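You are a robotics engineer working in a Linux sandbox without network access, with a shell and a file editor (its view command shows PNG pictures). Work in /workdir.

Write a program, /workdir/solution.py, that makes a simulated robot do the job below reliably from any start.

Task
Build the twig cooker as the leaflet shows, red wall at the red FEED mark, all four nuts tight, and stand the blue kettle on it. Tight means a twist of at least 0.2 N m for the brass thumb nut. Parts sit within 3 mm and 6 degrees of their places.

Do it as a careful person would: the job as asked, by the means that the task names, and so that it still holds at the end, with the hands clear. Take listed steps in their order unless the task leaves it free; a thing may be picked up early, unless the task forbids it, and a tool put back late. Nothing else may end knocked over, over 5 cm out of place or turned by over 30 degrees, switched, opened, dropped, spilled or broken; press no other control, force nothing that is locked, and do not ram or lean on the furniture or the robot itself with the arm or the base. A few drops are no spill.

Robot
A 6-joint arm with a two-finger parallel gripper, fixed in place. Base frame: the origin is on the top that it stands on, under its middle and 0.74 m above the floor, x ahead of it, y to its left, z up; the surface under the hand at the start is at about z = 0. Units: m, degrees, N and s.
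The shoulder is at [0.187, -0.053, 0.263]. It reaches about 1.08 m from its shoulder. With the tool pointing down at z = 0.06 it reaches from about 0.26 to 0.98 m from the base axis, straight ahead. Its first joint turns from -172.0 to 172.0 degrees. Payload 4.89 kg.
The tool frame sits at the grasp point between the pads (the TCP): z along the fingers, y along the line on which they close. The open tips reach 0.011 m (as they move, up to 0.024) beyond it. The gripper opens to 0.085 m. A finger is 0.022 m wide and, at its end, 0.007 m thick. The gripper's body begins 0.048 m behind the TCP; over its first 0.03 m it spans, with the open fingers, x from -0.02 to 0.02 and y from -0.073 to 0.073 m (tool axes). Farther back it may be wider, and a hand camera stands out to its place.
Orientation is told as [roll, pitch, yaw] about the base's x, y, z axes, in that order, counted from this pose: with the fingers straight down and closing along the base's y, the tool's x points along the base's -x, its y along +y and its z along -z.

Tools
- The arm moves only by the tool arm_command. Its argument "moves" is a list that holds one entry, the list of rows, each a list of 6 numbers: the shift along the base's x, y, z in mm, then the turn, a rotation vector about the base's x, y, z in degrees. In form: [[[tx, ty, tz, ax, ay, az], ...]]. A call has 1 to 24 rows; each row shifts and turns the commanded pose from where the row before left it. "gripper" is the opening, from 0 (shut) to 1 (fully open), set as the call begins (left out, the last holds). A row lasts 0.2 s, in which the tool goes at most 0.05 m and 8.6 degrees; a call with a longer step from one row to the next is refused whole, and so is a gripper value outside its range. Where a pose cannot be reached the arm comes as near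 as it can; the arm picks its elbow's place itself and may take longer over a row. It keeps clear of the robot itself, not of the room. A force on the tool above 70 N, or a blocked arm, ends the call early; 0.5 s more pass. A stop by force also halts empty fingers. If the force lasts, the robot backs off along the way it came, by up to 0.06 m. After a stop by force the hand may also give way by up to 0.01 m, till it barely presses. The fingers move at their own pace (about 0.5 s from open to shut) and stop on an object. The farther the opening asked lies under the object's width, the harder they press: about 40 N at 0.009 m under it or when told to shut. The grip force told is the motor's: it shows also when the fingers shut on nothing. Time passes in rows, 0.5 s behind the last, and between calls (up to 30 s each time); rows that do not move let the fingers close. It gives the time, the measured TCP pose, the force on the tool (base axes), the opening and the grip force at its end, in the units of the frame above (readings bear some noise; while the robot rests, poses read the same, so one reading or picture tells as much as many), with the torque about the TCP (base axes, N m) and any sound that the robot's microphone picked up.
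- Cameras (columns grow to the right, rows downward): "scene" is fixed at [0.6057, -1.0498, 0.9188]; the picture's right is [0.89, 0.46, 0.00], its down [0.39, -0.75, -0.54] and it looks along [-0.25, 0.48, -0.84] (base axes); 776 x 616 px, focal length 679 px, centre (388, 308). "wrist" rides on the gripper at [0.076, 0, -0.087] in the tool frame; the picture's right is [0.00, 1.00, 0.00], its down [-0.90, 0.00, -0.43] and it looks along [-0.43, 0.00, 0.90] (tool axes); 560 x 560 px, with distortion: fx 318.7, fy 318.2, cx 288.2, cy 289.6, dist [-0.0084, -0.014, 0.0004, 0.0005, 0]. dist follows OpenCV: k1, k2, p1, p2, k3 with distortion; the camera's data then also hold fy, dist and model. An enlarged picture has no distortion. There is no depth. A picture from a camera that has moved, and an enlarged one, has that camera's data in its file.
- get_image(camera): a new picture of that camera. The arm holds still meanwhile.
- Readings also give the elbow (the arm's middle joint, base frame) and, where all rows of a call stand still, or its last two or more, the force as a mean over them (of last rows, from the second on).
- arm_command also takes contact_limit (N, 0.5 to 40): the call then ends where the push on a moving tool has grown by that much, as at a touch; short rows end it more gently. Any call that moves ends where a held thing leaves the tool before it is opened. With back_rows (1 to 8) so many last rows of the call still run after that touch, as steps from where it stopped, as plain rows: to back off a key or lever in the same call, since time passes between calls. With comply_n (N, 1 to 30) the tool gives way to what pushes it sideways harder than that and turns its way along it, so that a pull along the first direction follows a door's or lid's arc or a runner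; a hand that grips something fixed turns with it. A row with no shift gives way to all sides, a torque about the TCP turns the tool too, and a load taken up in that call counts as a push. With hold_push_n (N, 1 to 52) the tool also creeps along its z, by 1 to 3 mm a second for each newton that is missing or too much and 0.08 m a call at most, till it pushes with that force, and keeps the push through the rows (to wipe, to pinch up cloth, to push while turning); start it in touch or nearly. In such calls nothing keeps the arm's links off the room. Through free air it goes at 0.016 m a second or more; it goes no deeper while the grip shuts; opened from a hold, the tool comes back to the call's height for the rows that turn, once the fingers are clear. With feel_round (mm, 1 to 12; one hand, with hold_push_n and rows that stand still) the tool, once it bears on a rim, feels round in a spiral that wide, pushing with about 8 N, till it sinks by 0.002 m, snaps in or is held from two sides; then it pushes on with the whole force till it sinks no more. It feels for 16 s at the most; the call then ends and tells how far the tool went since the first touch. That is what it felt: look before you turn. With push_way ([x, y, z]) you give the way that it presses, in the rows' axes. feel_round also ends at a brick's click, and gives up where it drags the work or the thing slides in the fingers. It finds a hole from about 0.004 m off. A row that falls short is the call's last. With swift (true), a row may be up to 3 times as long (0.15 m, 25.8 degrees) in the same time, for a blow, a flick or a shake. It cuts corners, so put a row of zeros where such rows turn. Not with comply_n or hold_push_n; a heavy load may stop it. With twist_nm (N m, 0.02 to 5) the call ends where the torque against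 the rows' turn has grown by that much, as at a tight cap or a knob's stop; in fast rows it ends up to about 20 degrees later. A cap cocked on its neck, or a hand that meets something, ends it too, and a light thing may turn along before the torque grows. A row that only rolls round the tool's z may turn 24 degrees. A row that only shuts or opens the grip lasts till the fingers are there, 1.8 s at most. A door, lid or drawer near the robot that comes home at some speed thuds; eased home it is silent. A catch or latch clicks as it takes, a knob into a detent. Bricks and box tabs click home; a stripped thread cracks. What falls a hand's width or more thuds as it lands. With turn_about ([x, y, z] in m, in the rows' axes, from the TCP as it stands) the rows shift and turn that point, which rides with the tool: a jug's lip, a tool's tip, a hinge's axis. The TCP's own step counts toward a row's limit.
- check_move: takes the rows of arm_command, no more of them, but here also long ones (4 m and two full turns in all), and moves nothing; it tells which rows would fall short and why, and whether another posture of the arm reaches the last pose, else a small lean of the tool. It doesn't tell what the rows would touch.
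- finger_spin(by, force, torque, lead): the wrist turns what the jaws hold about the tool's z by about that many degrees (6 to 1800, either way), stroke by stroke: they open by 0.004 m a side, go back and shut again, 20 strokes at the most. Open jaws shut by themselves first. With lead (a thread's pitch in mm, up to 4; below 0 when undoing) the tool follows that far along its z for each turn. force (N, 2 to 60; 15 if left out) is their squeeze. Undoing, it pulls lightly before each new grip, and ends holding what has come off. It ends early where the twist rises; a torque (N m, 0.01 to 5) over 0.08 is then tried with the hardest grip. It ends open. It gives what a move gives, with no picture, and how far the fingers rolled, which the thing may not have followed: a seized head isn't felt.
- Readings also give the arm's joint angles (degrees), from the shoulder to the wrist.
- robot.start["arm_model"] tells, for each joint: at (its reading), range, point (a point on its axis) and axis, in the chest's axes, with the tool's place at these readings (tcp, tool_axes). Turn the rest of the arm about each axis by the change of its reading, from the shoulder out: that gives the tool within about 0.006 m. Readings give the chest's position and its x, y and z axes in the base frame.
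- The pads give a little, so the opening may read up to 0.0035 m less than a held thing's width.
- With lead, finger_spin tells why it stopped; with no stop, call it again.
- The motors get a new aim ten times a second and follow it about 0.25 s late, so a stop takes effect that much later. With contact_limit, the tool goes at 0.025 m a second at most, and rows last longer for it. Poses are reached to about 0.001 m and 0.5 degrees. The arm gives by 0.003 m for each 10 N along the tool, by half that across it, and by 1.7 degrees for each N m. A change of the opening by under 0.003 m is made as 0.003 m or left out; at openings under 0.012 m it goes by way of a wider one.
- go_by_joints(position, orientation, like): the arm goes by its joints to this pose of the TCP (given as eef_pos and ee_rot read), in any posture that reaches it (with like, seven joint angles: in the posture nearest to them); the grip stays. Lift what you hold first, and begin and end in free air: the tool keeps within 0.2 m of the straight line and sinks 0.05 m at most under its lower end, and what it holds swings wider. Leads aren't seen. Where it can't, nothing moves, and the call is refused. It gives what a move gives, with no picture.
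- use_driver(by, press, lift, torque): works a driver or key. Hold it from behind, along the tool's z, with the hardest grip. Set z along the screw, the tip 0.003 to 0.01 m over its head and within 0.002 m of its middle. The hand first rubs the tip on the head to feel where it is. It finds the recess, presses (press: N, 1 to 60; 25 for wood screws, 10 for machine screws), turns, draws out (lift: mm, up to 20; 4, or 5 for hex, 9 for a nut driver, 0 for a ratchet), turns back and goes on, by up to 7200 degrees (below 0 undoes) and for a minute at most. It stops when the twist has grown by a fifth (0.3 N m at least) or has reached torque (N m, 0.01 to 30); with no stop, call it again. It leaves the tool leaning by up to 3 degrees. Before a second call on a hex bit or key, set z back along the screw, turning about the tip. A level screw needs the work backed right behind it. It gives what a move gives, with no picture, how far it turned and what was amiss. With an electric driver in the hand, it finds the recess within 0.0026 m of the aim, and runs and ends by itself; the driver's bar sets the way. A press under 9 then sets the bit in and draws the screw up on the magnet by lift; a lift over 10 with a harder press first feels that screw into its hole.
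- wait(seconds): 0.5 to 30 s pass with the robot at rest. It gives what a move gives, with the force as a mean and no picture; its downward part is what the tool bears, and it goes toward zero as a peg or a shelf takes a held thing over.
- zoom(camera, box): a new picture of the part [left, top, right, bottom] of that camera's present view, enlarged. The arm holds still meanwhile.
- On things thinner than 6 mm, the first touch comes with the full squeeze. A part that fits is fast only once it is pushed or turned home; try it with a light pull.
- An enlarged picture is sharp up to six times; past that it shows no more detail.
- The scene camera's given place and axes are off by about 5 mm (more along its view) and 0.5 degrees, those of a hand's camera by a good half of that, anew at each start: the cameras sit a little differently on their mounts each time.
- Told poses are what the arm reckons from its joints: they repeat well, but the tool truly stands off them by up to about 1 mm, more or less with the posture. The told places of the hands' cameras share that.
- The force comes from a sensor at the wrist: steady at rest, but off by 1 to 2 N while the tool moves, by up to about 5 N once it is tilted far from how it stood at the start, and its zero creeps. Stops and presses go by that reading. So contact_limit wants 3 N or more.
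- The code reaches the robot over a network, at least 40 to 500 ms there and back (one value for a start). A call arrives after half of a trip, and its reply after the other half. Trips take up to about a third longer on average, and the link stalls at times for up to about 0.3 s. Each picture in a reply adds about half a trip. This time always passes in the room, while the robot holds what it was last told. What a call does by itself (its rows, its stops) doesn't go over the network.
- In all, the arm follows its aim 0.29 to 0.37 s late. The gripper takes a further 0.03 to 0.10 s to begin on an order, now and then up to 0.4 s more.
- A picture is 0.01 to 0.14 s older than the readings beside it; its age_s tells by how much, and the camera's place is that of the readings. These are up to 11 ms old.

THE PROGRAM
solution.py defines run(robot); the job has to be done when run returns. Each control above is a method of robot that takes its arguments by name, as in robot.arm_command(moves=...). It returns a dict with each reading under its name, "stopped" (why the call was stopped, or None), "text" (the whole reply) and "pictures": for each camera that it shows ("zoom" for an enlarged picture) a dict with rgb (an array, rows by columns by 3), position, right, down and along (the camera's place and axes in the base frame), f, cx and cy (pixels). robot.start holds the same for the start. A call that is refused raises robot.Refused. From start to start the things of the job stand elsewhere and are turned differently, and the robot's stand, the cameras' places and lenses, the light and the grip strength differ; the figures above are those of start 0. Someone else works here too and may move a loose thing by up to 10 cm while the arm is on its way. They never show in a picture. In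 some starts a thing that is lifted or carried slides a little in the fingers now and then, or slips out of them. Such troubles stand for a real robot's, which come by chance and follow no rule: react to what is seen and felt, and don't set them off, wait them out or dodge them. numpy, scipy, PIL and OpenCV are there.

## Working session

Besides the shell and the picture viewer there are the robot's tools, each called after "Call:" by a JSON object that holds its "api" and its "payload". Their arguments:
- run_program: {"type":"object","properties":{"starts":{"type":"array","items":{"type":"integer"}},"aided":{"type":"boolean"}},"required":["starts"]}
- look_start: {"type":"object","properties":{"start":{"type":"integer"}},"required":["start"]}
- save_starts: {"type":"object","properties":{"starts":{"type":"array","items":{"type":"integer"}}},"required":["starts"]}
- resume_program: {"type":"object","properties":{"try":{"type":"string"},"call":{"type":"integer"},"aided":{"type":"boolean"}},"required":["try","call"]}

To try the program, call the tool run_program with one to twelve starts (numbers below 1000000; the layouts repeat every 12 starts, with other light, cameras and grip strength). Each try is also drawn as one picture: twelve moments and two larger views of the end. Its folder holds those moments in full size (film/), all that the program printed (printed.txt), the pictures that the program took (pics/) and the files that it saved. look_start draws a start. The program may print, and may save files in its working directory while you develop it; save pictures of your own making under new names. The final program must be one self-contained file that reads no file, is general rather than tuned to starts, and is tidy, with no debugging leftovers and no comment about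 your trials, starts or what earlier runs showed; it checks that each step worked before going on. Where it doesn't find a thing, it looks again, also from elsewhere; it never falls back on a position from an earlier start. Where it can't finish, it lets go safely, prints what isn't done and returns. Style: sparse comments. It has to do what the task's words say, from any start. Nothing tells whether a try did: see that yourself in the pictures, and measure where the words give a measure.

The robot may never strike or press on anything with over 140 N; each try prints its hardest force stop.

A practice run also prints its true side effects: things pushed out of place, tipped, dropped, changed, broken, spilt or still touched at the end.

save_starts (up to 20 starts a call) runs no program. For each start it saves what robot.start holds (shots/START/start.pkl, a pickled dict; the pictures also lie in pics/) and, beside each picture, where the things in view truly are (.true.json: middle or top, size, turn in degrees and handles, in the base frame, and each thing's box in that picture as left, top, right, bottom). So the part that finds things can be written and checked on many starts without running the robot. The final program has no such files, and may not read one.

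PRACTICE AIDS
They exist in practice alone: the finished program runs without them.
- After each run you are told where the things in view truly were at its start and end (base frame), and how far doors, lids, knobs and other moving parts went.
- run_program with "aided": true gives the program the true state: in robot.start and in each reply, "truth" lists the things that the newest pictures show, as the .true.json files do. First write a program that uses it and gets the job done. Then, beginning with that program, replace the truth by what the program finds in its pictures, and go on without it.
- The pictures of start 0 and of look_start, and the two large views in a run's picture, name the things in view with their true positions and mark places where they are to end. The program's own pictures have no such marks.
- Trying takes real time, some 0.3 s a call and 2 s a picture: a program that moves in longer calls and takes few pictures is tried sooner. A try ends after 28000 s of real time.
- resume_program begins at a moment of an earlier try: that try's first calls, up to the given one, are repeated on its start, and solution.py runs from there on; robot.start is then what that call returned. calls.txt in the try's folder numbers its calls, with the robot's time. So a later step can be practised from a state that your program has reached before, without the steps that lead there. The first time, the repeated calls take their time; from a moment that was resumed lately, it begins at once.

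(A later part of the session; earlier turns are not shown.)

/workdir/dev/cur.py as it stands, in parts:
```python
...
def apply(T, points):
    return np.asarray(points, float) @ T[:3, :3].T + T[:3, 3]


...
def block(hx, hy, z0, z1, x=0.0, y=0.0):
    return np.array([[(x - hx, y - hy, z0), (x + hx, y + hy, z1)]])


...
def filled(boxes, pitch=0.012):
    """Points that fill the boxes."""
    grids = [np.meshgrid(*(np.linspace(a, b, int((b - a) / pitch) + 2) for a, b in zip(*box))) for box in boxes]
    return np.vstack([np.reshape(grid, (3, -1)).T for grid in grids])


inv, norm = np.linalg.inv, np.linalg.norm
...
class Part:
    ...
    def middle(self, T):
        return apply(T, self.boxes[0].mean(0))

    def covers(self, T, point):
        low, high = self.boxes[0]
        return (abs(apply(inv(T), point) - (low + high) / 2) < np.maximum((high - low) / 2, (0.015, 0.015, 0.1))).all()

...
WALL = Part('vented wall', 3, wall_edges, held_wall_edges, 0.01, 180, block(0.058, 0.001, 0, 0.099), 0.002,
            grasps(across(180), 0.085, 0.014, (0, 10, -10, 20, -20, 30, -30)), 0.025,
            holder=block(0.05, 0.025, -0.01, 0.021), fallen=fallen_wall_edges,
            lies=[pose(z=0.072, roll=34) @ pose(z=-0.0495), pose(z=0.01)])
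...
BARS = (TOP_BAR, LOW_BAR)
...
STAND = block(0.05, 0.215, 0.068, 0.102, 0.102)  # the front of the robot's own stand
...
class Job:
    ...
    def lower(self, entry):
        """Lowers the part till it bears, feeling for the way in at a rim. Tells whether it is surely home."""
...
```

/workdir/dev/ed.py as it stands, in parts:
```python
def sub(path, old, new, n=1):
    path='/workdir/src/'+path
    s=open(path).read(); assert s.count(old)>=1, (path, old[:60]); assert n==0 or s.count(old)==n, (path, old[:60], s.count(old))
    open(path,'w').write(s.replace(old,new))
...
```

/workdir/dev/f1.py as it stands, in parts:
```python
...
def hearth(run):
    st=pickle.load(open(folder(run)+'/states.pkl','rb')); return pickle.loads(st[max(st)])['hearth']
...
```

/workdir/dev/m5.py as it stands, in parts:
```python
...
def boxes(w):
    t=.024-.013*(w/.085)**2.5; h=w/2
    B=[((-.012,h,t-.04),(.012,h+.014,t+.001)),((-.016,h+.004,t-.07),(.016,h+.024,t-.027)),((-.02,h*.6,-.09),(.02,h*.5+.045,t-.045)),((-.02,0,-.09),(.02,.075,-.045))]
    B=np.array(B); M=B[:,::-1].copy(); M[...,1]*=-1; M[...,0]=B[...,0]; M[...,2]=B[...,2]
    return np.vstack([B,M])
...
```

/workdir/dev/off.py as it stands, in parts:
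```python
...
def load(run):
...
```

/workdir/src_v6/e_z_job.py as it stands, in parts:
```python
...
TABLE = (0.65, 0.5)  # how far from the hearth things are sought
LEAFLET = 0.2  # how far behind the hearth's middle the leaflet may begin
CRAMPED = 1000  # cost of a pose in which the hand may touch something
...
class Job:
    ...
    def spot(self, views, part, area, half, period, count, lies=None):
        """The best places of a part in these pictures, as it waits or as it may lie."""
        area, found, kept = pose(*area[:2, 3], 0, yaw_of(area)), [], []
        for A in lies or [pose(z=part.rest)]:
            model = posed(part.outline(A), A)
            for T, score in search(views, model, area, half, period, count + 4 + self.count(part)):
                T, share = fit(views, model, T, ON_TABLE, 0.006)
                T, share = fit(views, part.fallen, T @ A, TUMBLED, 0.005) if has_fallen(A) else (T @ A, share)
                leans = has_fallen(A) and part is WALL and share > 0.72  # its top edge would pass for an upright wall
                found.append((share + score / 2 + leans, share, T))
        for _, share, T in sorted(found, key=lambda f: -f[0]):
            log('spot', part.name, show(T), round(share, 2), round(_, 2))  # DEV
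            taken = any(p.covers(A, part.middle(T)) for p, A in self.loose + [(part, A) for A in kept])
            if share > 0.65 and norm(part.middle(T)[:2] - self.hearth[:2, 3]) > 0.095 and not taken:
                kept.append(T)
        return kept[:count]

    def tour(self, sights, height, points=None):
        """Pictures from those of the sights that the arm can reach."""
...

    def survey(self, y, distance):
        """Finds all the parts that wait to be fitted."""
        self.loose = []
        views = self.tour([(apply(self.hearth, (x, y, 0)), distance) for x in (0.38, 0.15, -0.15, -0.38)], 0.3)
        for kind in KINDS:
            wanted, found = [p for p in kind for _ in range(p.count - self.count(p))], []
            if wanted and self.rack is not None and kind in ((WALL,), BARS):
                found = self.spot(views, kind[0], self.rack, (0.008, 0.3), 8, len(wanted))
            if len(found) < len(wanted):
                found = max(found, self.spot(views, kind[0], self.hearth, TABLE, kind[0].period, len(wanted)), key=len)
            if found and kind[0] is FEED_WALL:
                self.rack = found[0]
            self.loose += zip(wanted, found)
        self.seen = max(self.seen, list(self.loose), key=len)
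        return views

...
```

```bash
cd /workdir && cat src/c_vision.py src/c_search.py src/e_parts.py src/z_run.py
```

```text
class View:
    """A picture with its camera's pose, and with the things that hide part of it."""

    def __init__(self, picture, mount=np.eye(4)):
        rgb = picture['rgb']
        self.f, self.centre = picture['f'], np.array([picture['cx'], picture['cy']]) - 0.5
        if picture.get('dist') is not None:
            K = np.array([[self.f, 0, self.centre[0]], [0, self.f, self.centre[1]], [0, 0, 1]])
            told = K * [1, 1, 1]
            told[1, 1] = picture.get('fy', self.f)
            rgb = cv2.undistort(rgb, told, np.array(picture['dist'], float), None, K)
        self.rgb = rgb.astype(np.float32)
        u, _, vt = np.linalg.svd(np.c_[picture['right'], picture['down'], picture['along']])
        self.told = np.eye(4)
        self.told[:3, :3], self.told[:3, 3] = u @ vt, picture['position']
        self.camera, self.blinds = self.told @ mount, []

    def past(self, T, boxes):
        view = copy.copy(self)
        view.blinds = self.blinds + [(inv(T), boxes)]
        return view

    def project(self, points, camera=None):
        camera = self.camera if camera is None else camera
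        q = (points - camera[:3, 3]) @ camera[:3, :3]
        return q[..., :2] / np.maximum(q[..., 2:], 1e-3) * self.f + self.centre

    def sample(self, uv):
        uv = uv.astype(np.float32)
        return cv2.remap(self.rgb, uv[..., 0], uv[..., 1], cv2.INTER_LINEAR, borderMode=cv2.BORDER_REPLICATE)

    def sees(self, points):
        uv = self.project(points)
        seen = ((uv > 4) & (uv < np.array(self.rgb.shape[1::-1]) - 5)).all(-1)
        for back, boxes in self.blinds:
            seen &= ~hidden(apply(back, points), apply(back, self.camera[:3, 3]), boxes)
        return seen

    def outline(self, model, T):
        edges = model(apply(inv(T), self.camera[:3, 3]))
        return edges[self.sees(apply(T, edges[:, :3]))]

    def match(self, edges, T, reach, steps):
        """For each piece of edge: the best step in the picture, its normal and weight, how far it was sought, and
        a millimetre in pixels. It is sought within reach, and no farther than the steps of the pose would move it."""
        points = apply(T, edges[:, :3])
        millimetre = self.f / 1000 / norm(points - self.camera[:3, 3], axis=1)
        uv, run, out = (self.project(apply(T, edges[:, :3] + d)) for d in (0, edges[:, 3:6] / 2, edges[:, 6:9] * 1e-4))
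        run -= uv
        normal = run[:, ::-1] * (1, -1) / (norm(run, axis=1, keepdims=True) + 1e-9)
        normal *= np.sign(((out - uv) * normal).sum(1, keepdims=True))
        stepped = np.array([self.project(apply(T @ nudge(step), edges[:, :3])) for step in np.diag(steps)])
        play = norm(((stepped - uv) * normal).sum(2), axis=0)
        near = np.maximum(np.minimum(reach * 1000 * millimetre, play), 2)
        across, along = np.arange(-int(near.max()) - 5, int(near.max()) + 5.1, 0.5), np.linspace(-0.8, 0.8, 7)
        grid = uv[:, None, None] + across[:, None] * normal[:, None, None] + along[:, None, None] * run[:, None, None]
        profile = self.sample(grid.reshape(len(uv), -1, 2)).reshape(len(uv), len(along), -1, 3).mean(1)
        slope = -2 * gaussian_filter1d(profile, 1.8, axis=1, order=1)
        step = np.where(edges[:, 9:].any(1)[:, None], (slope * edges[:, None, 9:]).sum(2), norm(slope, axis=2) * 0.7)
        peak = (step[:, 1:-1] >= step[:, :-2]) & (step[:, 1:-1] > step[:, 2:])
        j = (peak * step[:, 1:-1].clip(0) ** 0.5 * np.exp(-(across[1:-1] / near[:, None]) ** 2)).argmax(1) + 1
        a, b, c = (step[np.arange(len(j)), j + k] for k in (-1, 0, 1))
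        shift = across[j] + np.clip((a - c) / np.minimum(a - 2 * b + c, -1e-6) / 4, -0.5, 0.5)
        return uv + normal * shift[:, None], normal, np.clip((b - 1) / 3, 0, 1), near, millimetre


def fit(views, model, T, spread, reach=0.004, mount=None):
    """Lays a model's edges on the pictures' edges. spread: how far each of the pose's six freedoms may be off.

    Gives the pose and the share of the outline that was met; with mount, also fits the camera's mount.
    """
    spread = np.r_[spread[:3], np.radians(spread[3:])]
    if mount is not None:
        spread = np.r_[spread, 0.003, 0.003, 0.005, 0.006, 0.006, 0.006]
    x, share = np.zeros(len(spread)), 0.0

    def misses(x):
        at, fix = T @ nudge(x * spread), None if mount is None else mount @ nudge((x * spread)[6:])
        gaps = [(view.project(apply(at, points), None if fix is None else view.told @ fix) - uv) * normal
                for view, points, uv, normal, *_ in found]
        return np.vstack(gaps).sum(1)

    for k in (1, 1, 0.6, 0.35, 0.2, 0.1, 0.1):
        at, found = T @ nudge(x * spread), []
        for view in views:
            edges = view.outline(model, at)
            if len(edges):
                found.append((view, edges[:, :3], *view.match(edges, at, reach * k, spread[:6] * 2.5 * k)))
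        if sum(len(f[1]) for f in found) < 8:
            return (T, 0.0) if mount is None else (T, 0.0, mount)
        weight, near, millimetre = (np.concatenate([f[i] for f in found]) for i in (4, 5, 6))
        for _ in range(3):
            r = misses(x)
            J = np.array([(misses(x + d) - r) / 1e-3 for d in np.eye(len(x)) * 1e-3]).T
            w = weight / ((near / 3) ** 2 + r ** 2)
            x -= np.linalg.solve(J.T * w @ J + np.eye(len(x)), J.T * w @ r + x)
        share = np.mean((abs(misses(x)) < np.maximum(1.5, 0.2 * millimetre)) & (weight > 0.2))
        if mount is not None:
            for view in views:
                view.camera = view.told @ mount @ nudge((x * spread)[6:])
    at = T @ nudge(x * spread)
    return (at, share) if mount is None else (at, share, mount @ nudge((x * spread)[6:]))


def search(views, model, area, half, period, count):
    """The upright poses where the model's outline, seen from above, best meets the pictures' edges.

    They lie within half (x, y) of the pose area, and their yaws span period degrees.
    """
    edges = model(np.array([0, 0.001, 10.0]))
    edges = edges[edges[:, 9:].any(1)]
    size = norm(edges[:, :2], axis=1).max()
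    cell = np.clip(size / 36, 0.0015, 0.004)
    pad, (nx, ny) = int(size / cell) + 2, (2 * int(h / cell) + 1 for h in half)
    xs, ys = ((np.arange(n + 2 * pad) - n // 2 - pad) * cell for n in (nx, ny))

    @cache
    def slopes(z, hue):
        grid = apply(area, np.dstack(np.broadcast_arrays(xs, ys[:, None], z)))
        layers, eyes = [], np.zeros(grid.shape[:2], np.float32)
        for view in views:
            seen = cv2.resize(view.sees(grid[::6, ::6]).astype(np.float32), eyes.shape[::-1]) > 0.99
            if seen.any():
                box = tuple(slice(i.min(), i.max() + 1) for i in np.nonzero(seen))
                top = cv2.GaussianBlur(view.sample(view.project(grid[box])) @ np.float32(hue), (0, 0), 0.7)
                gx, gy = (cv2.Sobel(top, -1, *d, scale=-0.125) for d in ((1, 0), (0, 1)))
                strength = np.hypot(gx, gy) + 1e-6
                layers.append((box, gx / strength, gy / strength, np.clip(strength / 5 - 0.2, 0, 1) * seen[box]))
                eyes += seen
        return layers, 255 / np.maximum(eyes, 1)

    @cache
    def response(z, hue, way):
        layers, scale = slopes(z, hue)
        total, c, s = np.zeros_like(scale), float(np.cos(way * np.pi / 8)), float(np.sin(way * np.pi / 8))
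        for box, gx, gy, strength in layers:
            total[box] += cv2.dilate(np.clip((gx * c + gy * s) * 5 - 3.8, 0, 1) * strength, np.ones((2, 2)))
        return (total * scale).astype(np.uint16)

    best, yaws = np.zeros((ny, nx), np.uint16), np.zeros((ny, nx), np.float32)
    for yaw in np.arange(-period / 2, period / 2, min(10, np.degrees(1.5 * cell / size))):
        score = np.zeros((ny, nx), np.uint16)
        for edge in turned(edges, pose(yaw=yaw)):
            j, i = np.rint(edge[:2] / cell + 0.5).astype(int) + pad
            out = np.cross(edge[3:6], UP)
            out *= np.sign(out @ edge[6:9])
            way = round(np.arctan2(out[1], out[0]) * 8 / np.pi) % 16
            score += response(round(edge[2], 3), tuple(edge[9:]), way)[i:i + ny, j:j + nx]
        yaws[score > best] = yaw
        best = np.maximum(best, score)
    found = []
    for _ in range(count):
        i, j = np.unravel_index(best.argmax(), best.shape)
        found.append((area @ pose(xs[j + pad], ys[i + pad], 0, yaws[i, j]), best[i, j] / 255 / len(edges)))
        cv2.circle(best, (int(j), int(i)), int(min(size, 0.02) / cell) + 2, 0, -1)
    return found


@dataclass(eq=False)
class Part:
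    name: str
    count: int
    edges: object          # outline where it waits
    held: object           # outline in the fingers and in its place
    rest: float            # height of its underside where it waits
    period: float          # turn that leaves it looking the same
    boxes: np.ndarray
    width: float           # between the pads
    grasps: list
    unseen: float = 0      # how far it may slide in the fingers without the camera telling
    holder: tuple = ()     # boxes of what it waits in
    fallen: object = None  # outline when it has fallen over
    lies: tuple = ()       # its poses over a spot of the table after a fall
    alike: tuple = ()      # turns that leave it lying the same
    turning: tuple = ()    # grasps that turn it up again

    def between(self, width):
        return abs(width - self.width) < 0.0015 + self.width / 8

    def points(self, T):
        return apply(T, filled(self.boxes))

    def middle(self, T):
        return apply(T, self.boxes[0].mean(0))

    def covers(self, T, point):
        low, high = self.boxes[0]
        return (abs(apply(inv(T), point) - (low + high) / 2) < np.maximum((high - low) / 2, (0.015, 0.015, 0.1))).all()

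    def outline(self, T):
        return self.fallen if has_fallen(T) else self.edges


def grasps(spots, z, depth, leans=(0, 10, -10, 20, -20), rolls=(0,)):
    """Tool poses in a part's frame with the point (x, y, z) that deep between the pads; spots hold x, y and yaw."""
    return [pose(x, y, z, yaw, 0, roll) @ pose(pitch=-lean) @ DOWN @ pose(z=depth - 0.024)
            for x, y, yaw in spots for lean in leans for roll in rolls]


def across(step, x=0.0):
    return [(x, 0, yaw) for yaw in range(0, 360, step)]


def along_rim(radius, bearings):
    return [(*pose(yaw=a)[:2, 0] * radius, a + side) for a in bearings for side in (90, -90)]


POST = Part('post', 4, post_edges, held_post_edges, 0.012, 90, block(0.01, 0.01, 0, 0.1), 0.02,
            grasps(across(90), 0.085, 0.016, (0, 8, -8, 16, -16, 22, 28, 34, 40)),
            holder=np.r_[block(0.025, 0.025, -0.012, 0), block(0.003, 0.003, 0, 0.028)], fallen=fallen_post_edges,
            lies=[pose(z=z, pitch=-90) @ pose(z=-0.05) for z in (0.01, 0.022)] + [pose(), pose(z=0.012)],
            alike=[pose(), pose(z=0.1, roll=180)],
            turning=(grasps(across(180), 0.08, 0.001, (45, -45, 52, -52, 58, -58))
                     + grasps(across(180), 0.05, 0.004, (75, -75, 90, -90))))
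PAN = Part('ash pan', 1, pan_edges, pan_rim_edges, 0, 10, block(0.055, 0.055, 0, 0.024), 0.003,
           grasps(along_rim(0.056, range(0, 360, 15)), 0.016, 0.009, (0, 12, -12)))
GRATE = Part('grate', 1, grate_edges, grate_edges, 0, 180,
             np.r_[block(0.055, 0.055, 0, 0.009), block(0.014, 0.014, 0.009, 0.027)], 0.028,
             grasps(across(15), 0.02, 0.007))
WALL = Part('vented wall', 3, wall_edges, held_wall_edges, 0.01, 180, block(0.058, 0.001, 0, 0.099), 0.002,
            grasps(across(180), 0.085, 0.014, (0, 10, -10, 20, -20, 30, -30)), 0.025,
            holder=block(0.05, 0.025, -0.01, 0.021), fallen=fallen_wall_edges,
            lies=[pose(z=0.072, roll=34) @ pose(z=-0.0495), pose(z=0.01)])
FEED_WALL = Part('feed wall', 1, feed_wall_edges, held_wall_edges, 0.01, 180, WALL.boxes, 0.002,
                 WALL.grasps, 0.025, WALL.holder)
PLATE = Part('top plate', 1, plate_edges, near_plate_edges, 0, 90,
             np.r_[block(0.078, 0.078, 0, 0.003), block(0.044, 0.044, 0.003, 0.019)], 0.0055,
             grasps(along_rim(0.0438, range(45, 360, 90)), 0.012, 0.007, (0, 10, -10)))
UPSIDE_DOWN = pose(z=0.018, pitch=180)
NUT = Part('nut', 4, nut_edges, nut_edges, 0, 10, block(0.012, 0.012, 0, 0.0175), 0.025,
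           grasps(across(15), 0.012, 0.007, (0,)) + grasps(across(30), 0.012, 0.005, (14, -14))
           + grasps(across(30), 0.012, 0.002, (28, -28)),
           fallen=fallen_nut_edges,
           lies=[pose(z=0.012, pitch=-90) @ pose(z=-0.011), pose(z=0.0048, pitch=-53), UPSIDE_DOWN,
                 pose(), pose(z=0.01)],
           alike=[pose(yaw=yaw) for yaw in range(0, 180, 30)],
           turning=(grasps(across(180), 0.013, 0.002, (28, -28, 38, -38, 45, -45, 52, -52))
                    + grasps(across(180), 0.013, 0.004, (75, -75, 90, -90))
                    + [G @ pose(0.01) for G in grasps(across(180), 0.014, 0.003, (123,))]))
LOW_BAR = Part('bar with its notch up', 1, bar_edges, held_bar_edges, 0.01, 180, block(0.06, 0.0015, 0, 0.024), 0.003,
               grasps(across(180), 0.018, 0.006, (0, 10, -10)), 0.013, block(0.05, 0.025, -0.01, 0.008))
TOP_BAR = Part('bar with its notch down', 1, bar_edges, held_bar_edges, 0.01, 180, LOW_BAR.boxes, 0.003,
               grasps([(-0.021, 0, 180), (0.021, 0, 0)], 0.018, 0.006, (0, 10, -10)), 0.013, LOW_BAR.holder)
KETTLE = Part('kettle', 1, kettle_edges, kettle_edges, 0, 360,
              np.r_[block(0.05, 0.05, 0, 0.06), block(0.045, 0.007, 0.06, 0.119),
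                    block(0.012, 0.007, 0.03, 0.062, 0.062)], 0.014,
              grasps(across(180), 0.112, 0.016, (0, 10, -10, 20, -20, 30, -30), (0, 12, -12, 24, -24)))
BARS = (TOP_BAR, LOW_BAR)
# In the order of the search: parts that could pass for another one come before it.
KINDS = [(KETTLE,), (GRATE,), (PLATE,), (PAN,), (POST,), (FEED_WALL,), (WALL,), (NUT,), BARS]
PARTS = [part for kind in KINDS for part in kind]

HEARTH_BOXES = np.vstack([block(0.088, 0.099, 0, FLOOR, y=-0.011)]
                         + [block(0.003, 0.003, FLOOR, ROD_TOP, x, y) for x, y in RODS])
STAND = block(0.05, 0.215, 0.068, 0.102, 0.102)  # the front of the robot's own stand

# The leaflet's steps: the part, its place in the hearth's frame (x, y, z, yaw), and how deep it goes in.
STEPS = ([(POST, (x, y, FLOOR, 0), ROD_TOP - FLOOR) for x, y in RODS]
         + [(PAN, (0, 0, FLOOR, 0), 0), (GRATE, (0, 0, FLOOR + 0.018, 0), 0.007)]
         + [(WALL, (x, y, FLOOR, yaw), 0.1) for x, y, yaw in ((0, ROD, 0), (-ROD, 0, 90), (ROD, 0, 90))]
         + [(FEED_WALL, (0, -ROD, FLOOR, 0), 0.1), (PLATE, (0, 0, POST_TOP, 0), ROD_TOP - POST_TOP)]
         + [(NUT, (x, y, PLATE_TOP, 0), ROD_TOP - PLATE_TOP) for x, y in RODS]
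         + [(LOW_BAR, (0, 0, 0.1225, 0), 0.008), (TOP_BAR, (0, 0, 0.1225, 90), 0.024), (KETTLE, (0, 0, 0.1465, 0), 0)])


def run(robot):
    job = Job(robot)
    try:
        job.arm.rise(0.38)
        job.persist(job.measure_hearth)
        for step in STEPS:
            job.persist(job.install, *step)
        print('The cooker is built and the kettle stands on it.')
    except Exception as trouble:
        print(f'{trouble}. Not done:', ', '.join(part.name for part, _, _ in STEPS[len(job.built):]))
    try:
        job.withdraw()
    except (Trouble, robot.Refused) as trouble:
        print(f'Could not withdraw: {trouble}')
```

```bash
cd /workdir && cat src/d_arm.py; cat dev/off.py; cat dev/pc.py; cat mkfinal.py; ls; ls tries 2>/dev/null | tail -20
```

```text
SHOULDER = np.array([0.06, 0, 0.263])
MAST = -106.5  # past this angle of the first joint the forearm may meet the mast on the robot's stand


def wrist_of(T):
    """First joint, the axis of the arm's bends, and the way from the fourth joint to the fifth for a tool pose."""
    wrist = T[:3, 3] - 0.242 * T[:3, 2] - SHOULDER
    first = np.arctan2(wrist[1], wrist[0]) - np.arcsin(min(1, 0.134 / norm(wrist[:2])))
    side = np.array([-np.sin(first), np.cos(first), 0])
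    out = np.cross(T[:3, 2], side)
    return first, side, out / norm(out)


def posture(T):
    """First joint, distance from shoulder to wrist, and last joint for a tool pose."""
    first, _, out = wrist_of(T)
    last = np.arctan2(T[:3, 1] @ out, -T[:3, 0] @ out)
    return np.degrees(first), norm(wrist_joints(T)[-1] - SHOULDER), np.degrees(last)


def wrist_joints(T):
    _, side, out = wrist_of(T)
    return T[:3, 3] - np.cumsum([0.242 * T[:3, 2], 0.1 * out, 0.134 * side], axis=0)


def in_reach(T):
    first, stretch, last = posture(T)
    radius = norm((wrist_joints(T)[0] - SHOULDER)[:2])
    return first > MAST and 0.17 < stretch < 0.808 and abs(last) < 160 and radius > 0.255


def raised(T, height):
    """T lifted to that height, or as near as the arm stretches."""
    lifted = (moved(T, UP * lift) for lift in np.arange(height - T[2, 3], 0, -0.005))
    return next((A for A in lifted if posture(A)[1] < 0.81), T)


def swung(T, angle):
    return pose(*SHOULDER, angle) @ pose(*-SHOULDER) @ T


def eased(T, ends):
    """A pose on the way between two ends, kept off the mast and within the arm's stretch as well as they are."""
    (first, *firsts), (stretch, *stretches), _ = zip(*map(posture, [T, *ends]))
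    inward = -T[:3, 3] * (1, 1, 0) / norm(T[:2, 3])
    return swung(moved(T, inward * max(0, stretch - max(0.81, *stretches))), max(0, min(MAST, *firsts) - first))


def to_polar(T):
    """Distance, bearing and height of the tool, its yaw counted the way that the last joint turns, and its lean."""
    axis = np.cross(-UP, T[:3, 2])
    lean = axis / (norm(axis) + 1e-12) * np.arccos(np.clip(-T[2, 2], -1, 1))
    yaw = yaw_of(inv(nudge(np.r_[0, 0, 0, lean])) @ T)
    first, _, last = posture(T)
    yaw += 360 * round((first - last - yaw) / 360)
    return np.r_[norm(T[:2, 3]), np.arctan2(T[1, 3], T[0, 3]), T[2, 3], yaw, apply(pose(yaw=-yaw), lean)]


def from_polar(c):
    return pose(c[0] * np.cos(c[1]), c[0] * np.sin(c[1]), c[2], c[3]) @ nudge(np.r_[0, 0, 0, c[4:]]) @ DOWN


class Arm:
    def __init__(self, robot):
        self.robot, self.mount = robot, np.eye(4)
        self.note(robot.start)

    def note(self, reply):
        roll, pitch, yaw = reply['ee_rot']
        self.at = pose(*reply['eef_pos'], yaw, pitch, roll) @ DOWN
        self.reply, self.width = reply, reply['grip_width']
        return reply.get('stopped')

    def send(self, rows, **options):
        for i in range(0, len(rows), 24):
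            stopped = self.note(self.robot.arm_command(moves=[np.array(rows[i:i + 24], float).tolist()], **options))
            log('send', len(rows[i:i + 24]), options, self.at[:3, 3], 'F', np.array(self.reply['wrist_force']), 'M', self.reply['torque'], 'w', self.width, 'stop', stopped)  # DEV
            if stopped:
                return stopped
        return None

    def rows_to(self, T, pace):
        a, b = to_polar(self.at), to_polar(T)
        d = b - a
        way, turn = norm([d[0], d[1] * max(a[0], b[0]), d[2]]), abs(d[3]) + np.degrees(norm(d[4:]))
        n = int(max(way / pace, turn / 7.5)) + 1
        while True:
            steps = np.r_[0.5, np.ones(n), 0.5] if n > 2 else np.ones(n)
            path = [self.at] + [eased(from_polar(a + d * t), (self.at, T)) for t in np.cumsum(steps) / steps.sum()]
            rows = np.array([np.r_[(B - A)[:3, 3] * 1000, turn_between(A, B)] for A, B in zip(path, path[1:])])
            if n > 200 or (norm(rows.reshape(-1, 2, 3), axis=2) < (48, 8.4)).all():
                return rows
            n += 1

    def go(self, T, pace=0.035, **options):
        for _ in range(4):
            stopped = self.send(self.rows_to(T, pace), **options)
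            if stopped:
                break
            if norm(self.at[:3, 3] - T[:3, 3]) < 0.005 and norm(turn_between(self.at, T)) < 2:
                return
        raise Trouble(f'the arm did not get to {T[:3, 3].round(3)}: {stopped}')

    def rise(self, height):
        """Goes up, and swings away from the mast."""
        while True:
            self.move(UP * max(0, height - self.at[2, 3]), 0.035)
            if posture(self.at)[0] > MAST + 3:
                return
            self.go(swung(self.at, 3))

    def travel(self, T, height, **options):
        """Up to height, across and down."""
        start, end = raised(self.at, height), raised(T, height)
        if start[2, 3] > self.at[2, 3] + 0.003:
            self.go(start)
        self.go(end, **options)
        if end[2, 3] > T[2, 3] + 0.001:
            self.go(T)

    def shift(self, way, step, **options):
        n = int(np.ceil(norm(way) / step - 1e-6)) or 1
        return self.send([np.r_[np.array(way) * 1000 / n, 0, 0, 0]] * n, **options)

    def move(self, way, step):
        stopped = self.shift(way, step)
        if stopped:
            raise Trouble(stopped)

    def roll(self, angle, first=(0, 0, 0), sink=0.0, pace=23.5, **options):
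        """Shifts by first while the fingers move, then turns about the tool's axis."""
        n = int(abs(angle) / pace) + 1
        rows = [np.r_[np.array(first) * 1000, 0, 0, 0]] * bool(np.any(first)) + [np.zeros(6)]
        return self.send(rows + [np.r_[0, 0, -sink * 1000 / n, self.at[:3, 2] * angle / n]] * n, **options)

    def line_up(self, T, point, within):
        """Brings a point that rides with the tool to its place, from above, so that the joints' play is taken up."""
        for tries in range(8):
            off, turn = apply(T, point) - apply(self.at, point), turn_between(self.at, T)
            if tries and norm(off[:2]) < within and norm(turn) < 0.35 and abs(off[2]) < 0.002:
                break
            turn *= norm(turn) > 0.2
            off -= np.cross(np.radians(turn), self.at[:3, :3] @ point)
            gain = 1 if tries < 2 else 0.7
            first = np.r_[off * gain * 1000 + UP * 6, turn * gain]
            n = int(max(norm(first[:3]) / 30, norm(first[3:]) / 6)) + 1
            stopped = self.send([first / n] * n + [(0, 0, -2, 0, 0, 0)] * 3)
            if stopped:
                raise Trouble(stopped)
        log('lined up', tries, off * 1000, turn)  # DEV

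    def grip(self, width):
        self.send([np.zeros(6)] * 2, gripper=float(np.clip(width / 0.085, 0, 1)))

    def look(self, points=None):
        """A picture from the hand, enlarged round the points."""
        box = [0, 0, 560, 560]
        if points is not None:
            q = apply(inv(self.at @ CAMERA @ self.mount), points)
            uv = np.clip(q[:, :2] / np.maximum(q[:, 2:], 0.01) * 319 + 289, 0, 560)
            half = np.clip(np.ptp(uv, axis=0).max() / 2 + 14, 60, 280)
            middle = np.clip((uv.min(0) + uv.max(0)) / 2, half, 560 - half)
            box = [int(v) for v in np.r_[middle - half, middle + half]]
        if box[2] - box[0] > 500:
            picture = self.robot.get_image(camera='wrist')['pictures']['wrist']
        else:
            picture = self.robot.zoom(camera='wrist', box=box)['pictures']['zoom']
        keep(picture, self)  # DEV
        return View(picture, self.mount).past(self.at, hand_boxes(self.width)[:-2])

    def sight(self, point, distance, last=None, tip=0):
        """The handiest tool pose from which the camera sees the point from that far, the last joint near last."""
        last = posture(self.at)[2] if last is None else last
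        bearing, options = np.degrees(np.arctan2(point[1], point[0] - 0.06)), []
        for lean in (0, 15, -15, 30, -30, 45):
            for turn in range(-150, 151, 15):
                T = pose(*point, bearing, -lean) @ pose(yaw=-15 - turn, pitch=-tip) @ DOWN
                T = T @ pose(pitch=-14) @ pose(z=-distance) @ pose(pitch=14) @ pose(*-CAMERA[:3, 3])
                if in_reach(T):
                    options.append((abs(lean) / 15 + abs(posture(T)[2] - last) / 50, T))
        if not options:
            raise Trouble(f'the camera cannot be brought over {point.round(2)}')
        return min(options, key=lambda option: option[0])[1]


"""views of a run of the clean program"""
import sys,json,cv2,numpy as np
sys.path.insert(0,'/workdir/dev'); from ov import *; from pc import pics
S=lib()
def load(run):
    P=pics(run)
    def V(k,mount=np.eye(4)):
        d=json.load(open(P[k][:-3]+'json')); d['rgb']=cv2.imread(P[k])[...,::-1].copy()
        v=S.View(d,mount); tool=v.told@S.inv(S.CAMERA)
        return v.past(tool,S.hand_boxes(0.018)[:-2])
    ks=sorted(P); ks=[k for k in ks if 'scene' not in P[k]]
    sc=[k for k in P if 'scene' in P[k]][0]
    H=S.search([V(sc)],S.base_edges,np.eye(4),(1,1),360,1)[0][0]
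    H,_=S.fit([V(ks[0])],S.base_edges,S.search([V(ks[0])],S.base_edges,H,(.15,.15),360,1)[0][0],S.ON_TABLE,.006)
    H,sh,mount=S.fit([V(k) for k in ks[1:7]],S.hearth_edges,H,(0.01,0.01,0.001,0.05,0.05,3),0.008,np.eye(4))
    print('hearth',S.show(H),sh)
    return P,H,(lambda k:V(k,mount))
"""pc.py RUN call...: the program's pictures of these calls"""
import sys,glob,cv2,numpy as np
sys.path.insert(0,'/workdir/dev'); from ov import folder,sheet
def pics(run):
    run=folder(run)
    calls=[int(l.split()[0]) for l in open(run+'/calls.txt') if l.split()[-1] in ('zoom','get_image')]
    files=[f for f in sorted(glob.glob(run+'/pics/*.png'),key=lambda f:int(f.split('/')[-1].split('_')[0])) if not f.split('/')[-1].startswith('000')]
    assert len(calls)==len(files),(len(calls),len(files))
    return dict(zip(calls,files))
if __name__=='__main__':
    P=pics(sys.argv[1]); ims=[]
    for k in sys.argv[2:]:
        im=cv2.resize(np.clip(cv2.imread(P[int(k)])*1.6,0,255).astype('uint8'),(560,560)); cv2.putText(im,k,(4,16),0,.5,(0,255,255),1); ims.append(im)
    sheet(ims)
"""Clean build of solution.py from src/."""
import re
parts=[]
for name in 'a_geo b_models c_vision c_search d_arm e_parts e_z_job z_run'.split():
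    parts.append(''.join(l for l in open(f'src/{name}.py') if not l.rstrip().endswith('# DEV')).strip('\n'))
open('solution.py','w').write('\n\n\n'.join(parts)+'\n')
dev
mk.py
mkfinal.py
mont.py
pics
runs
shots
solution.py
src
src_v1
src_v2
src_v3
src_v4
src_v5
src_v6
start0
v
```

```bash
cd /workdir && ls runs | tail -30; cat dev/ov.py; cat mk.py; cat runs/030_start419/printed.txt; cat runs/030_start417/printed.txt; python dev/pc.py 030_start419 28 30 32 34
```

```text
025_start307
025_start308
025_start309
025_start310
025_start311
026_start300
027_start300
028_start300
029_start312
029_start314
029_start316
029_start317
029_start319
029_start321
030_start408
030_start409
030_start410
030_start411
030_start412
030_start413
030_start414
030_start415
030_start416
030_start417
030_start418
030_start419
032_start408
032_start415
032_start417
032_start419
import sys,glob,pickle,importlib.util,numpy as np,cv2
def lib(path='/workdir/dev/cur.py'):
    sp=importlib.util.spec_from_file_location('s',path); m=importlib.util.module_from_spec(sp); sys.modules['s']=m; sp.loader.exec_module(m); return m
def folder(run):
    return (glob.glob(f'/workdir/runs/{run}') or glob.glob(f'/workdir/runs/{run}*'))[0]
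def shots(run):
    run=folder(run)
    D=pickle.load(open(run+'/shots.pkl','rb'))
    if 'jpg' not in D[0]:
        for d,f in zip(D,[f for f in sorted(glob.glob(run+'/pics/*.png')) if not f.split('/')[-1].startswith('000')]): d['file']=f
    return D
def view(S,d,mount=None):
    rgb=cv2.imdecode(d['jpg'],1) if 'jpg' in d else cv2.imread(d['file'])[...,::-1].copy()
    return S.View(dict(d['picture'],rgb=rgb),d['mount'] if mount is None else mount).past(d['tool'],S.hand_boxes(d['width'])[:-2])
def draw(S,v,fits,gain=1.3,sc=1,text=''):
    im=cv2.resize(np.clip(v.rgb*gain,0,255).astype(np.uint8),None,fx=sc,fy=sc,interpolation=cv2.INTER_CUBIC)
    for model,T in fits:
        E=v.outline(model,T)
        if not len(E): continue
        E=S.turned(E,T)
        for a,b in zip(v.project(E[:,:3]-E[:,3:6]*.2),v.project(E[:,:3]+E[:,3:6]*.2)):
            cv2.line(im,tuple(map(int,(a+.5)*sc*16-8)),tuple(map(int,(b+.5)*sc*16-8)),(0,255,0),1,cv2.LINE_AA,4)
    cv2.putText(im,text,(4,16),0,.5,(255,255,0),1,cv2.LINE_AA)
    return im[...,::-1]
def sheet(ims,out='/workdir/v/a.png',cols=3):
    h=max(i.shape[0] for i in ims); w=max(i.shape[1] for i in ims)
    ims=[np.pad(i,((0,h-i.shape[0]),(0,w-i.shape[1]),(0,0))) for i in ims]
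    cols=min(cols,len(ims))
    while len(ims)%cols: ims.append(ims[0]*0)
    cv2.imwrite(out,np.vstack([np.hstack(ims[i:i+cols]) for i in range(0,len(ims),cols)]))
if __name__=='__main__':
    S=lib(); ims=[]; args=[a for a in sys.argv[1:] if a!='-n']; n=sum(a.isdigit() and not a.startswith('0') or a=='0' for a in args[1:])
    for k in args:
        if '_' in k or (len(k)==3 and k[0]=='0'): D=shots(k); continue
        d=D[int(k)]; v=view(S,d)
        f=[(getattr(S,m if m.endswith('_edges') else m+'_edges'),T) for m,T,_ in d['fits'] if hasattr(S,m+'_edges') or hasattr(S,m)]
        ims.append(draw(S,v,[] if '-n' in sys.argv else f,text=k+' '+' '.join(f'{m} {s if s is None else round(s,2)}' for m,_,s in d['fits']),sc=1 if n<=6 else .75))
    sheet(ims,cols=3 if len(ims)<=6 else 4)
"""mk.py LAST [RUN K]: development build; HACK=name adds dev/h_name.py"""
import sys,glob,pickle,base64,os
src=''.join(open(f).read() for f in ['src/a_geo.py','src/dev.py','src/b_models.py','src/c_vision.py','src/c_search.py','src/d_arm.py']+sorted(glob.glob('src/e_*.py')))
open('dev/cur.py','w').write(src)
if len(sys.argv)>1:
    res=None
    if len(sys.argv)>2:
        run=glob.glob(f'runs/{sys.argv[2]}*')[0]; k=int(sys.argv[3]); b=pickle.load(open(run+'/states.pkl','rb'))[k]
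        res=(k,base64.b64encode(b).decode()); print(run,'call',pickle.loads(b)['call'])
    hack=open(f"dev/h_{os.environ['HACK']}.py").read() if 'HACK' in os.environ else ''
    open('solution.py','w').write(src+f'RESUME, LAST = {res!r}, {sys.argv[1]}\n'+open('dev/main.py').read()+hack)
the vented wall is out of reach; trying again
the vented wall is out of reach; trying again
the vented wall is out of reach; trying again
the vented wall is not where it was; trying again
the arm did not get to [ 0.502 -0.541  0.19 ]: stopped in row 6: the held thing left the tool; the commanded pose is now the measured one; trying again
The cooker is built and the kettle stands on it.
the vented wall is out of reach; trying again
The cooker is built and the kettle stands on it.
```

View /workdir/v/a.png

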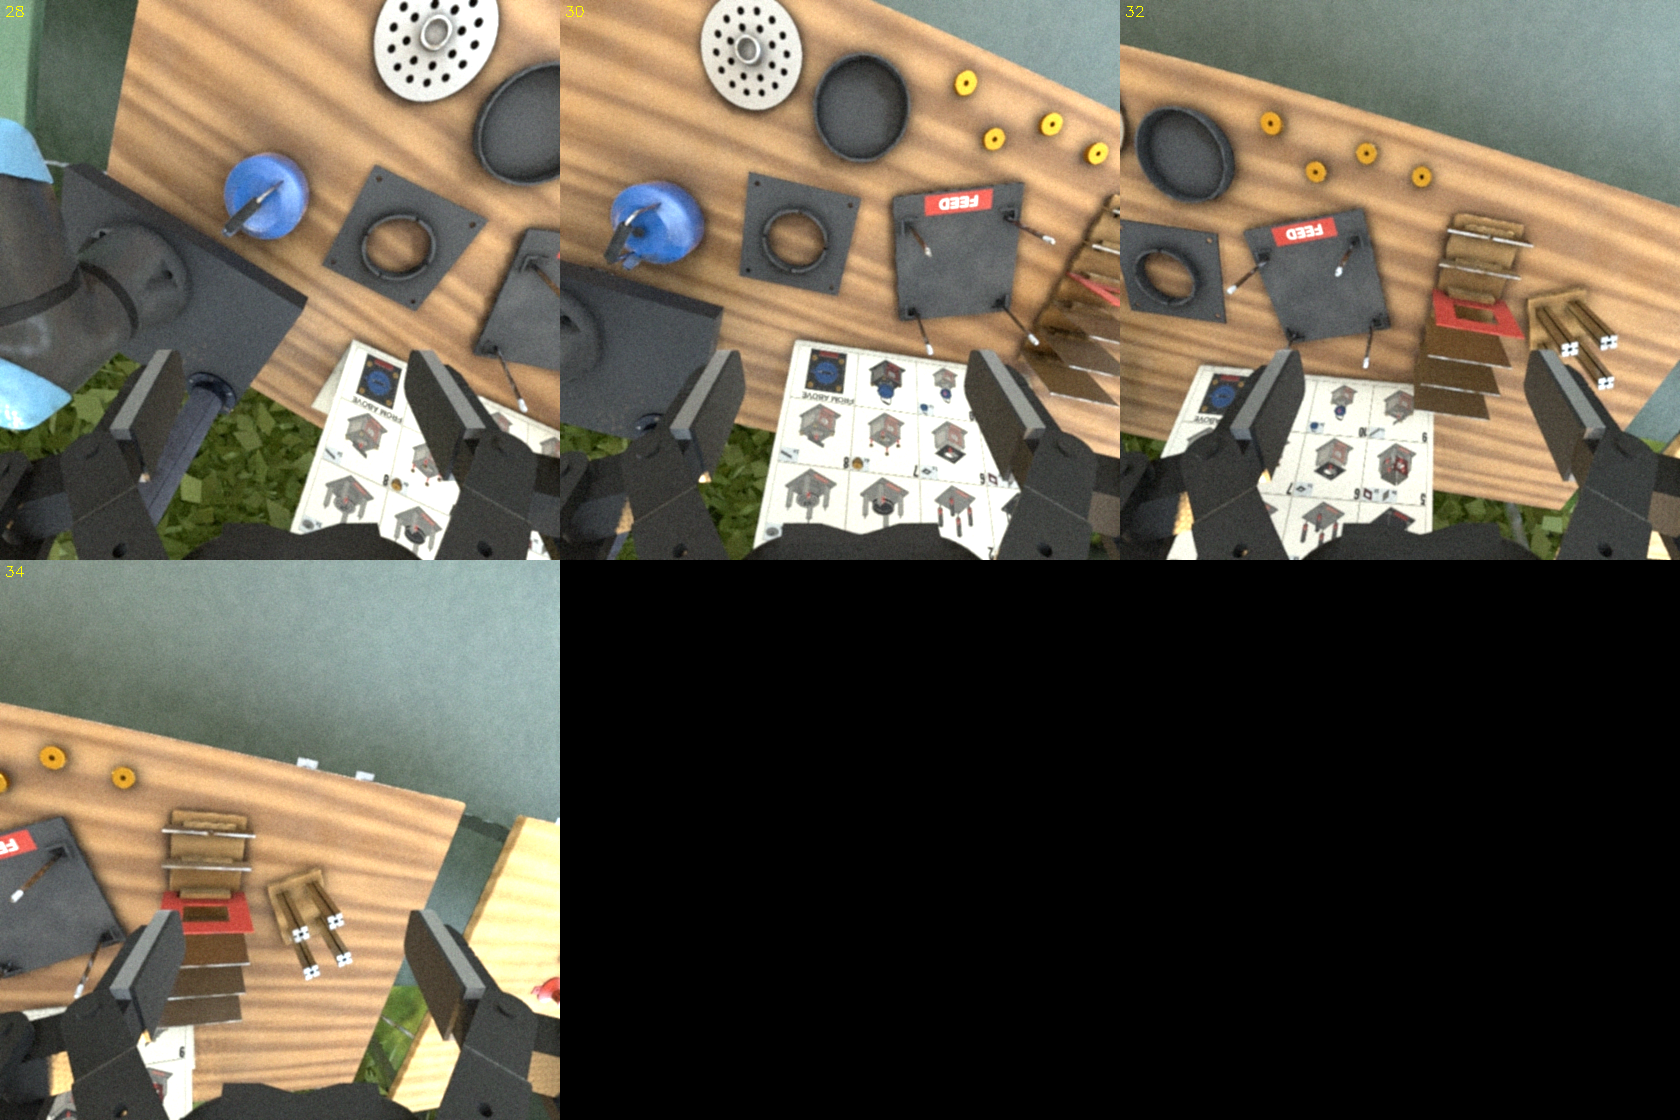

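```bash
cd /workdir && ls shots | head -40; python - <<'E'
import json,glob,numpy as np
for s in range(12):
    fs=glob.glob(f'shots/{s}/**/*scene*.true.json',recursive=True)
    if not fs: continue
    D=json.load(open(fs[0]))
    things=D if isinstance(D,list) else D.get('things',D)
    if s==0: print(json.dumps(things[0])[:400]); print([t['name'] for t in things])
    fw=[t for t in things if 'feed' in t['name'].lower() or 'red' in t['name'].lower()]
    key='centre' if 'centre' in things[0] else 'middle'
    c=np.array(fw[0][key][:2]); a=np.radians(fw[0]['yaw']); R=np.array([[np.cos(a),np.sin(a)],[-np.sin(a),np.cos(a)]])
    print(s,c,[(t['name'][:12],(R@(np.array(t[key][:2])-c)).round(3).tolist()) for t in things if 'wall' in t['name'] or 'bar' in t['name'] or 'rack' in t['name']])
E
```

```text
0
1
10
11
14
2
26
3
36
37
38
39
4
408
409
41
410
411
412
413
414
415
416
417
418
419
48
49
5
50
51
53
6
60
62
63
65
7
72
74
{"name": "cooker hearth", "centre": [0.278, -0.517, 0.065], "size": [0.176, 0.198, 0.129], "yaw": 85.0, "tilt": 0, "foot_top_z": [0.0, 0.129], "box": [276, 185, 436, 350]}
['cooker hearth', 'grooved post', 'grooved post', 'grooved post', 'grooved post', 'feed wall', 'vented wall', 'vented wall', 'vented wall', 'ash pan', 'fire grate', 'top plate', 'pot bar', 'pot bar', 'blue billy kettle', 'brass thumb nut']
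0 [ 0.393 -0.727] [('feed wall', [0.0, 0.0]), ('vented wall', [0.001, 0.05]), ('vented wall', [0.001, 0.1]), ('vented wall', [0.002, 0.15]), ('pot bar', [-0.001, -0.1]), ('pot bar', [-0.0, -0.051])]
1 [ 0.385 -0.761] [('feed wall', [0.0, 0.0]), ('vented wall', [-0.0, 0.05]), ('vented wall', [0.0, 0.1]), ('vented wall', [0.0, 0.15]), ('pot bar', [-0.001, -0.101]), ('pot bar', [-0.001, -0.051])]
2 [ 0.241 -0.401] [('feed wall', [0.0, 0.0]), ('vented wall', [-0.0, 0.05]), ('vented wall', [-0.001, 0.099]), ('vented wall', [-0.001, 0.149]), ('pot bar', [-0.0, -0.101]), ('pot bar', [-0.001, -0.051])]
3 [ 0.419 -0.069] [('feed wall', [0.0, 0.0]), ('vented wall', [0.0, 0.05]), ('vented wall', [0.0, 0.1]), ('vented wall', [0.0, 0.15]), ('pot bar', [-0.0, -0.101]), ('pot bar', [0.0, -0.051])]
4 [ 0.32  -0.722] [('feed wall', [0.0, 0.0]), ('vented wall', [-0.0, 0.05]), ('vented wall', [-0.001, 0.1]), ('vented wall', [-0.001, 0.15]), ('pot bar', [0.001, -0.1]), ('pot bar', [0.0, -0.051])]
5 [ 0.439 -0.052] [('feed wall', [0.0, 0.0]), ('vented wall', [-0.0, 0.05]), ('vented wall', [0.0, 0.1]), ('vented wall', [0.0, 0.15]), ('pot bar', [-0.001, -0.1]), ('pot bar', [-0.001, -0.051])]
6 [ 0.398 -0.741] [('feed wall', [0.0, 0.0]), ('vented wall', [0.0, 0.049]), ('vented wall', [0.0, 0.1]), ('vented wall', [-0.001, 0.15]), ('pot bar', [-0.0, -0.102]), ('pot bar', [-0.0, -0.051])]
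7 [ 0.378 -0.72 ] [('feed wall', [0.0, 0.0]), ('vented wall', [-0.0, 0.049]), ('vented wall', [-0.0, 0.1]), ('vented wall', [-0.0, 0.149]), ('pot bar', [-0.0, -0.102]), ('pot bar', [-0.0, -0.051])]
8 [ 0.379 -0.745] [('feed wall', [0.0, 0.0]), ('vented wall', [-0.0, 0.05]), ('vented wall', [-0.0, 0.1]), ('vented wall', [-0.001, 0.15]), ('pot bar', [0.001, -0.101]), ('pot bar', [0.001, -0.052])]
9 [ 0.345 -0.735] [('feed wall', [0.0, 0.0]), ('vented wall', [0.001, 0.05]), ('vented wall', [0.001, 0.1]), ('vented wall', [0.002, 0.15]), ('pot bar', [-0.001, -0.101]), ('pot bar', [0.0, -0.05])]
10 [ 0.361 -0.732] [('feed wall', [0.0, 0.0]), ('vented wall', [0.0, 0.05]), ('vented wall', [0.001, 0.1]), ('vented wall', [0.001, 0.15]), ('pot bar', [-0.001, -0.101]), ('pot bar', [-0.001, -0.051])]
11 [ 0.343 -0.736] [('feed wall', [0.0, 0.0]), ('vented wall', [-0.001, 0.05]), ('vented wall', [-0.001, 0.099]), ('vented wall', [-0.002, 0.149]), ('pot bar', [0.001, -0.101]), ('pot bar', [0.0, -0.051])]
```

```bash
cd /workdir && cat dev/ed.py && python - <<'E'
import sys; sys.path.insert(0,'dev')
from ed import *
sub('e_z_job.py',"""            taken = any(p.covers(A, part.middle(T)) for p, A in self.loose + [(part, A) for A in kept])
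            if share > 0.65 and norm(part.middle(T)[:2] - self.hearth[:2, 3]) > 0.095 and not taken:
""","""            x, y, _ = middle = part.middle(T)
            taken = any(p.covers(A, middle) for p, A in self.loose + [(part, A) for A in kept])
            edge_of_stand = part.unseen and x < STAND[0, 1, 0] + 0.01 and abs(y) < STAND[0, 1, 1] + 0.01
            if share > 0.65 and norm(middle[:2] - self.hearth[:2, 3]) > 0.095 and not taken and not edge_of_stand:
""")
sub('e_z_job.py','''    def survey(self, y, distance):
''','''    def spot_in_rack(self, views, part, count):
        """Walls or bars in the slots of the rack, which gets a closer look if some are missing."""
        found = self.spot(views, part, self.rack, RACK, 8, count)
        if len(found) < count:
            tops = [apply(self.rack, (0, y, part.boxes[0, 1, 2])) for y in (-0.1, 0.1)]
            views = [view for top in tops for view in self.tour([(top, 0.28)], 0.3, top + around(0.09, -0.01, 0))]
            found = max(found, self.spot(views, part, self.rack, RACK, 8, count), key=len)
        return found

    def survey(self, y, distance):
''')
sub('e_z_job.py',"""            if wanted and self.rack is not None and kind in ((WALL,), BARS):
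                found = self.spot(views, kind[0], self.rack, (0.008, 0.3), 8, len(wanted))
            if len(found) < len(wanted):
                found = max(found, self.spot(views, kind[0], self.hearth, TABLE, kind[0].period, len(wanted)), key=len)
""","""            if wanted and self.rack is not None and kind in ((WALL,), BARS):
                found = self.spot_in_rack(views, kind[0], len(wanted))
            if wanted and not found and (self.rack is None or kind[0] is not WALL):
                found = self.spot(views, kind[0], self.hearth, TABLE, kind[0].period, len(wanted))
""")
sub('e_z_job.py',"""LEAFLET = 0.2""","""RACK = (0.008, 0.3)  # how far from the feed wall's slot the other sheets are sought
LEAFLET = 0.2""")
E
grep -n "filled(block" src/*.py; grep -n "(x, y, 0)\|(x, 0, 0)" src/e_z_job.py
```

```text
def sub(path, old, new, n=1):
    path='/workdir/src/'+path
    s=open(path).read(); assert s.count(old)>=1, (path, old[:60]); assert n==0 or s.count(old)==n, (path, old[:60], s.count(old))
    open(path,'w').write(s.replace(old,new))
def between(path, a, b, new):
    path='/workdir/src/'+path
    s=open(path).read(); i=s.index(a); j=s.index(b,i+1)
    open(path,'w').write(s[:i]+new+s[j:])
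src/e_z_job.py:158:                          middle + filled(block(0.08, 0.08, -0.01, 0.03), 1))
src/e_z_job.py:403:            rod = apply(self.hearth @ self.place, filled(block(0.02, 0.02, 0, 0.05), 1))
138:        views = self.tour([(apply(self.hearth, (x, y, 0)), distance) for x in (0.38, 0.15, -0.15, -0.38)], 0.3)
```

```bash
cd /workdir && python - <<'E'
import sys; sys.path.insert(0,'dev')
from ed import *
sub('e_z_job.py',"""            tops = [apply(self.rack, (0, y, part.boxes[0, 1, 2])) for y in (-0.1, 0.1)]
            views = [view for top in tops for view in self.tour([(top, 0.28)], 0.3, top + around(0.09, -0.01, 0))]
""","""            halves = [apply(self.rack, filled(block(0.06, 0.07, 0, part.boxes[0, 1, 2], y=y), 1)) for y in (-0.1, 0.1)]
            views = [view for half in halves for view in self.tour([(half.mean(0), 0.33)], 0.3, half)]
""")
E
cat dev/main.py; ls dev; cat dev/h_tr.py
```

```text
def run(robot):
    import traceback
    robot = Counted(robot)
    try:
        job = Job(robot)
        first = 0
        if RESUME:
            first, s = RESUME[0], pickle.loads(base64.b64decode(RESUME[1]))
            by = {p.name: p for p in PARTS}
            CALLS[0], job.arm.mount, job.hearth = s['call'], s['mount'], s['hearth']
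            job.rack = s.get('rack')
            job.seen = [(by[n], T) for n, T in s.get('seen', [])]
            job.loose, job.built = ([(by[n], T) for n, T in s[k]] for k in ('loose', 'built'))
        else:
            job.arm.rise(0.38)
            job.persist(job.measure_hearth)
        HACK(job)
        for k in range(first, LAST):
            checkpoint(job, k)
            job.persist(job.install, *STEPS[k])
        checkpoint(job, LAST)
        AFTER(job)
    except Exception:
        log(traceback.format_exc())
        print(traceback.format_exc()[-120:])
    try:
        job.withdraw()
        job.arm.look()
        log('END', show(job.hearth), [(t['name'], t['centre'], t['yaw'], t['tilt']) for t in TRUTH])
    except Exception:
        log(traceback.format_exc())
    dump()


def HACK(job):
    pass


def AFTER(job):
    pass


base0.py
c1.py
creep.py
crop.py
cur.py
e1.py
e2.py
e3.py
e4.py
e5.py
ed.py
f1.py
final_1.py
final_2.py
fix0.npy
h_break.py
h_drop.py
h_nut.py
h_plate.py
h_pw.py
h_shift.py
h_tr.py
inj.py
lg.py
m1.py
m2.py
m3.py
m4.py
m5.py
m6.py
m7.py
m8.py
m9.py
main.py
nz.py
off.py
ov.py
pc.py
probe.py
pt.py
sh.py
sm.py
sol_012.py
st.py
t1.py
t10.py
t11.py
t12.py
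t13.py
t14.py
t2.py
t3.py
t4.py
t5.py
t6.py
t7.py
t8.py
t9.py
u1.py
v0.py
vis.py
def HACK(job):
    look = job.arm.look

    def looked(*a):
        view = look(*a)
        if job.count(GRATE):
            log('TR', [(t['name'].split()[-1], [round(c * 1000) for c in t['centre'][:2]]) for t in TRUTH if t['name'].split()[-1] in ('hearth', 'pan', 'grate')])
        return view
    job.arm.look = looked
```

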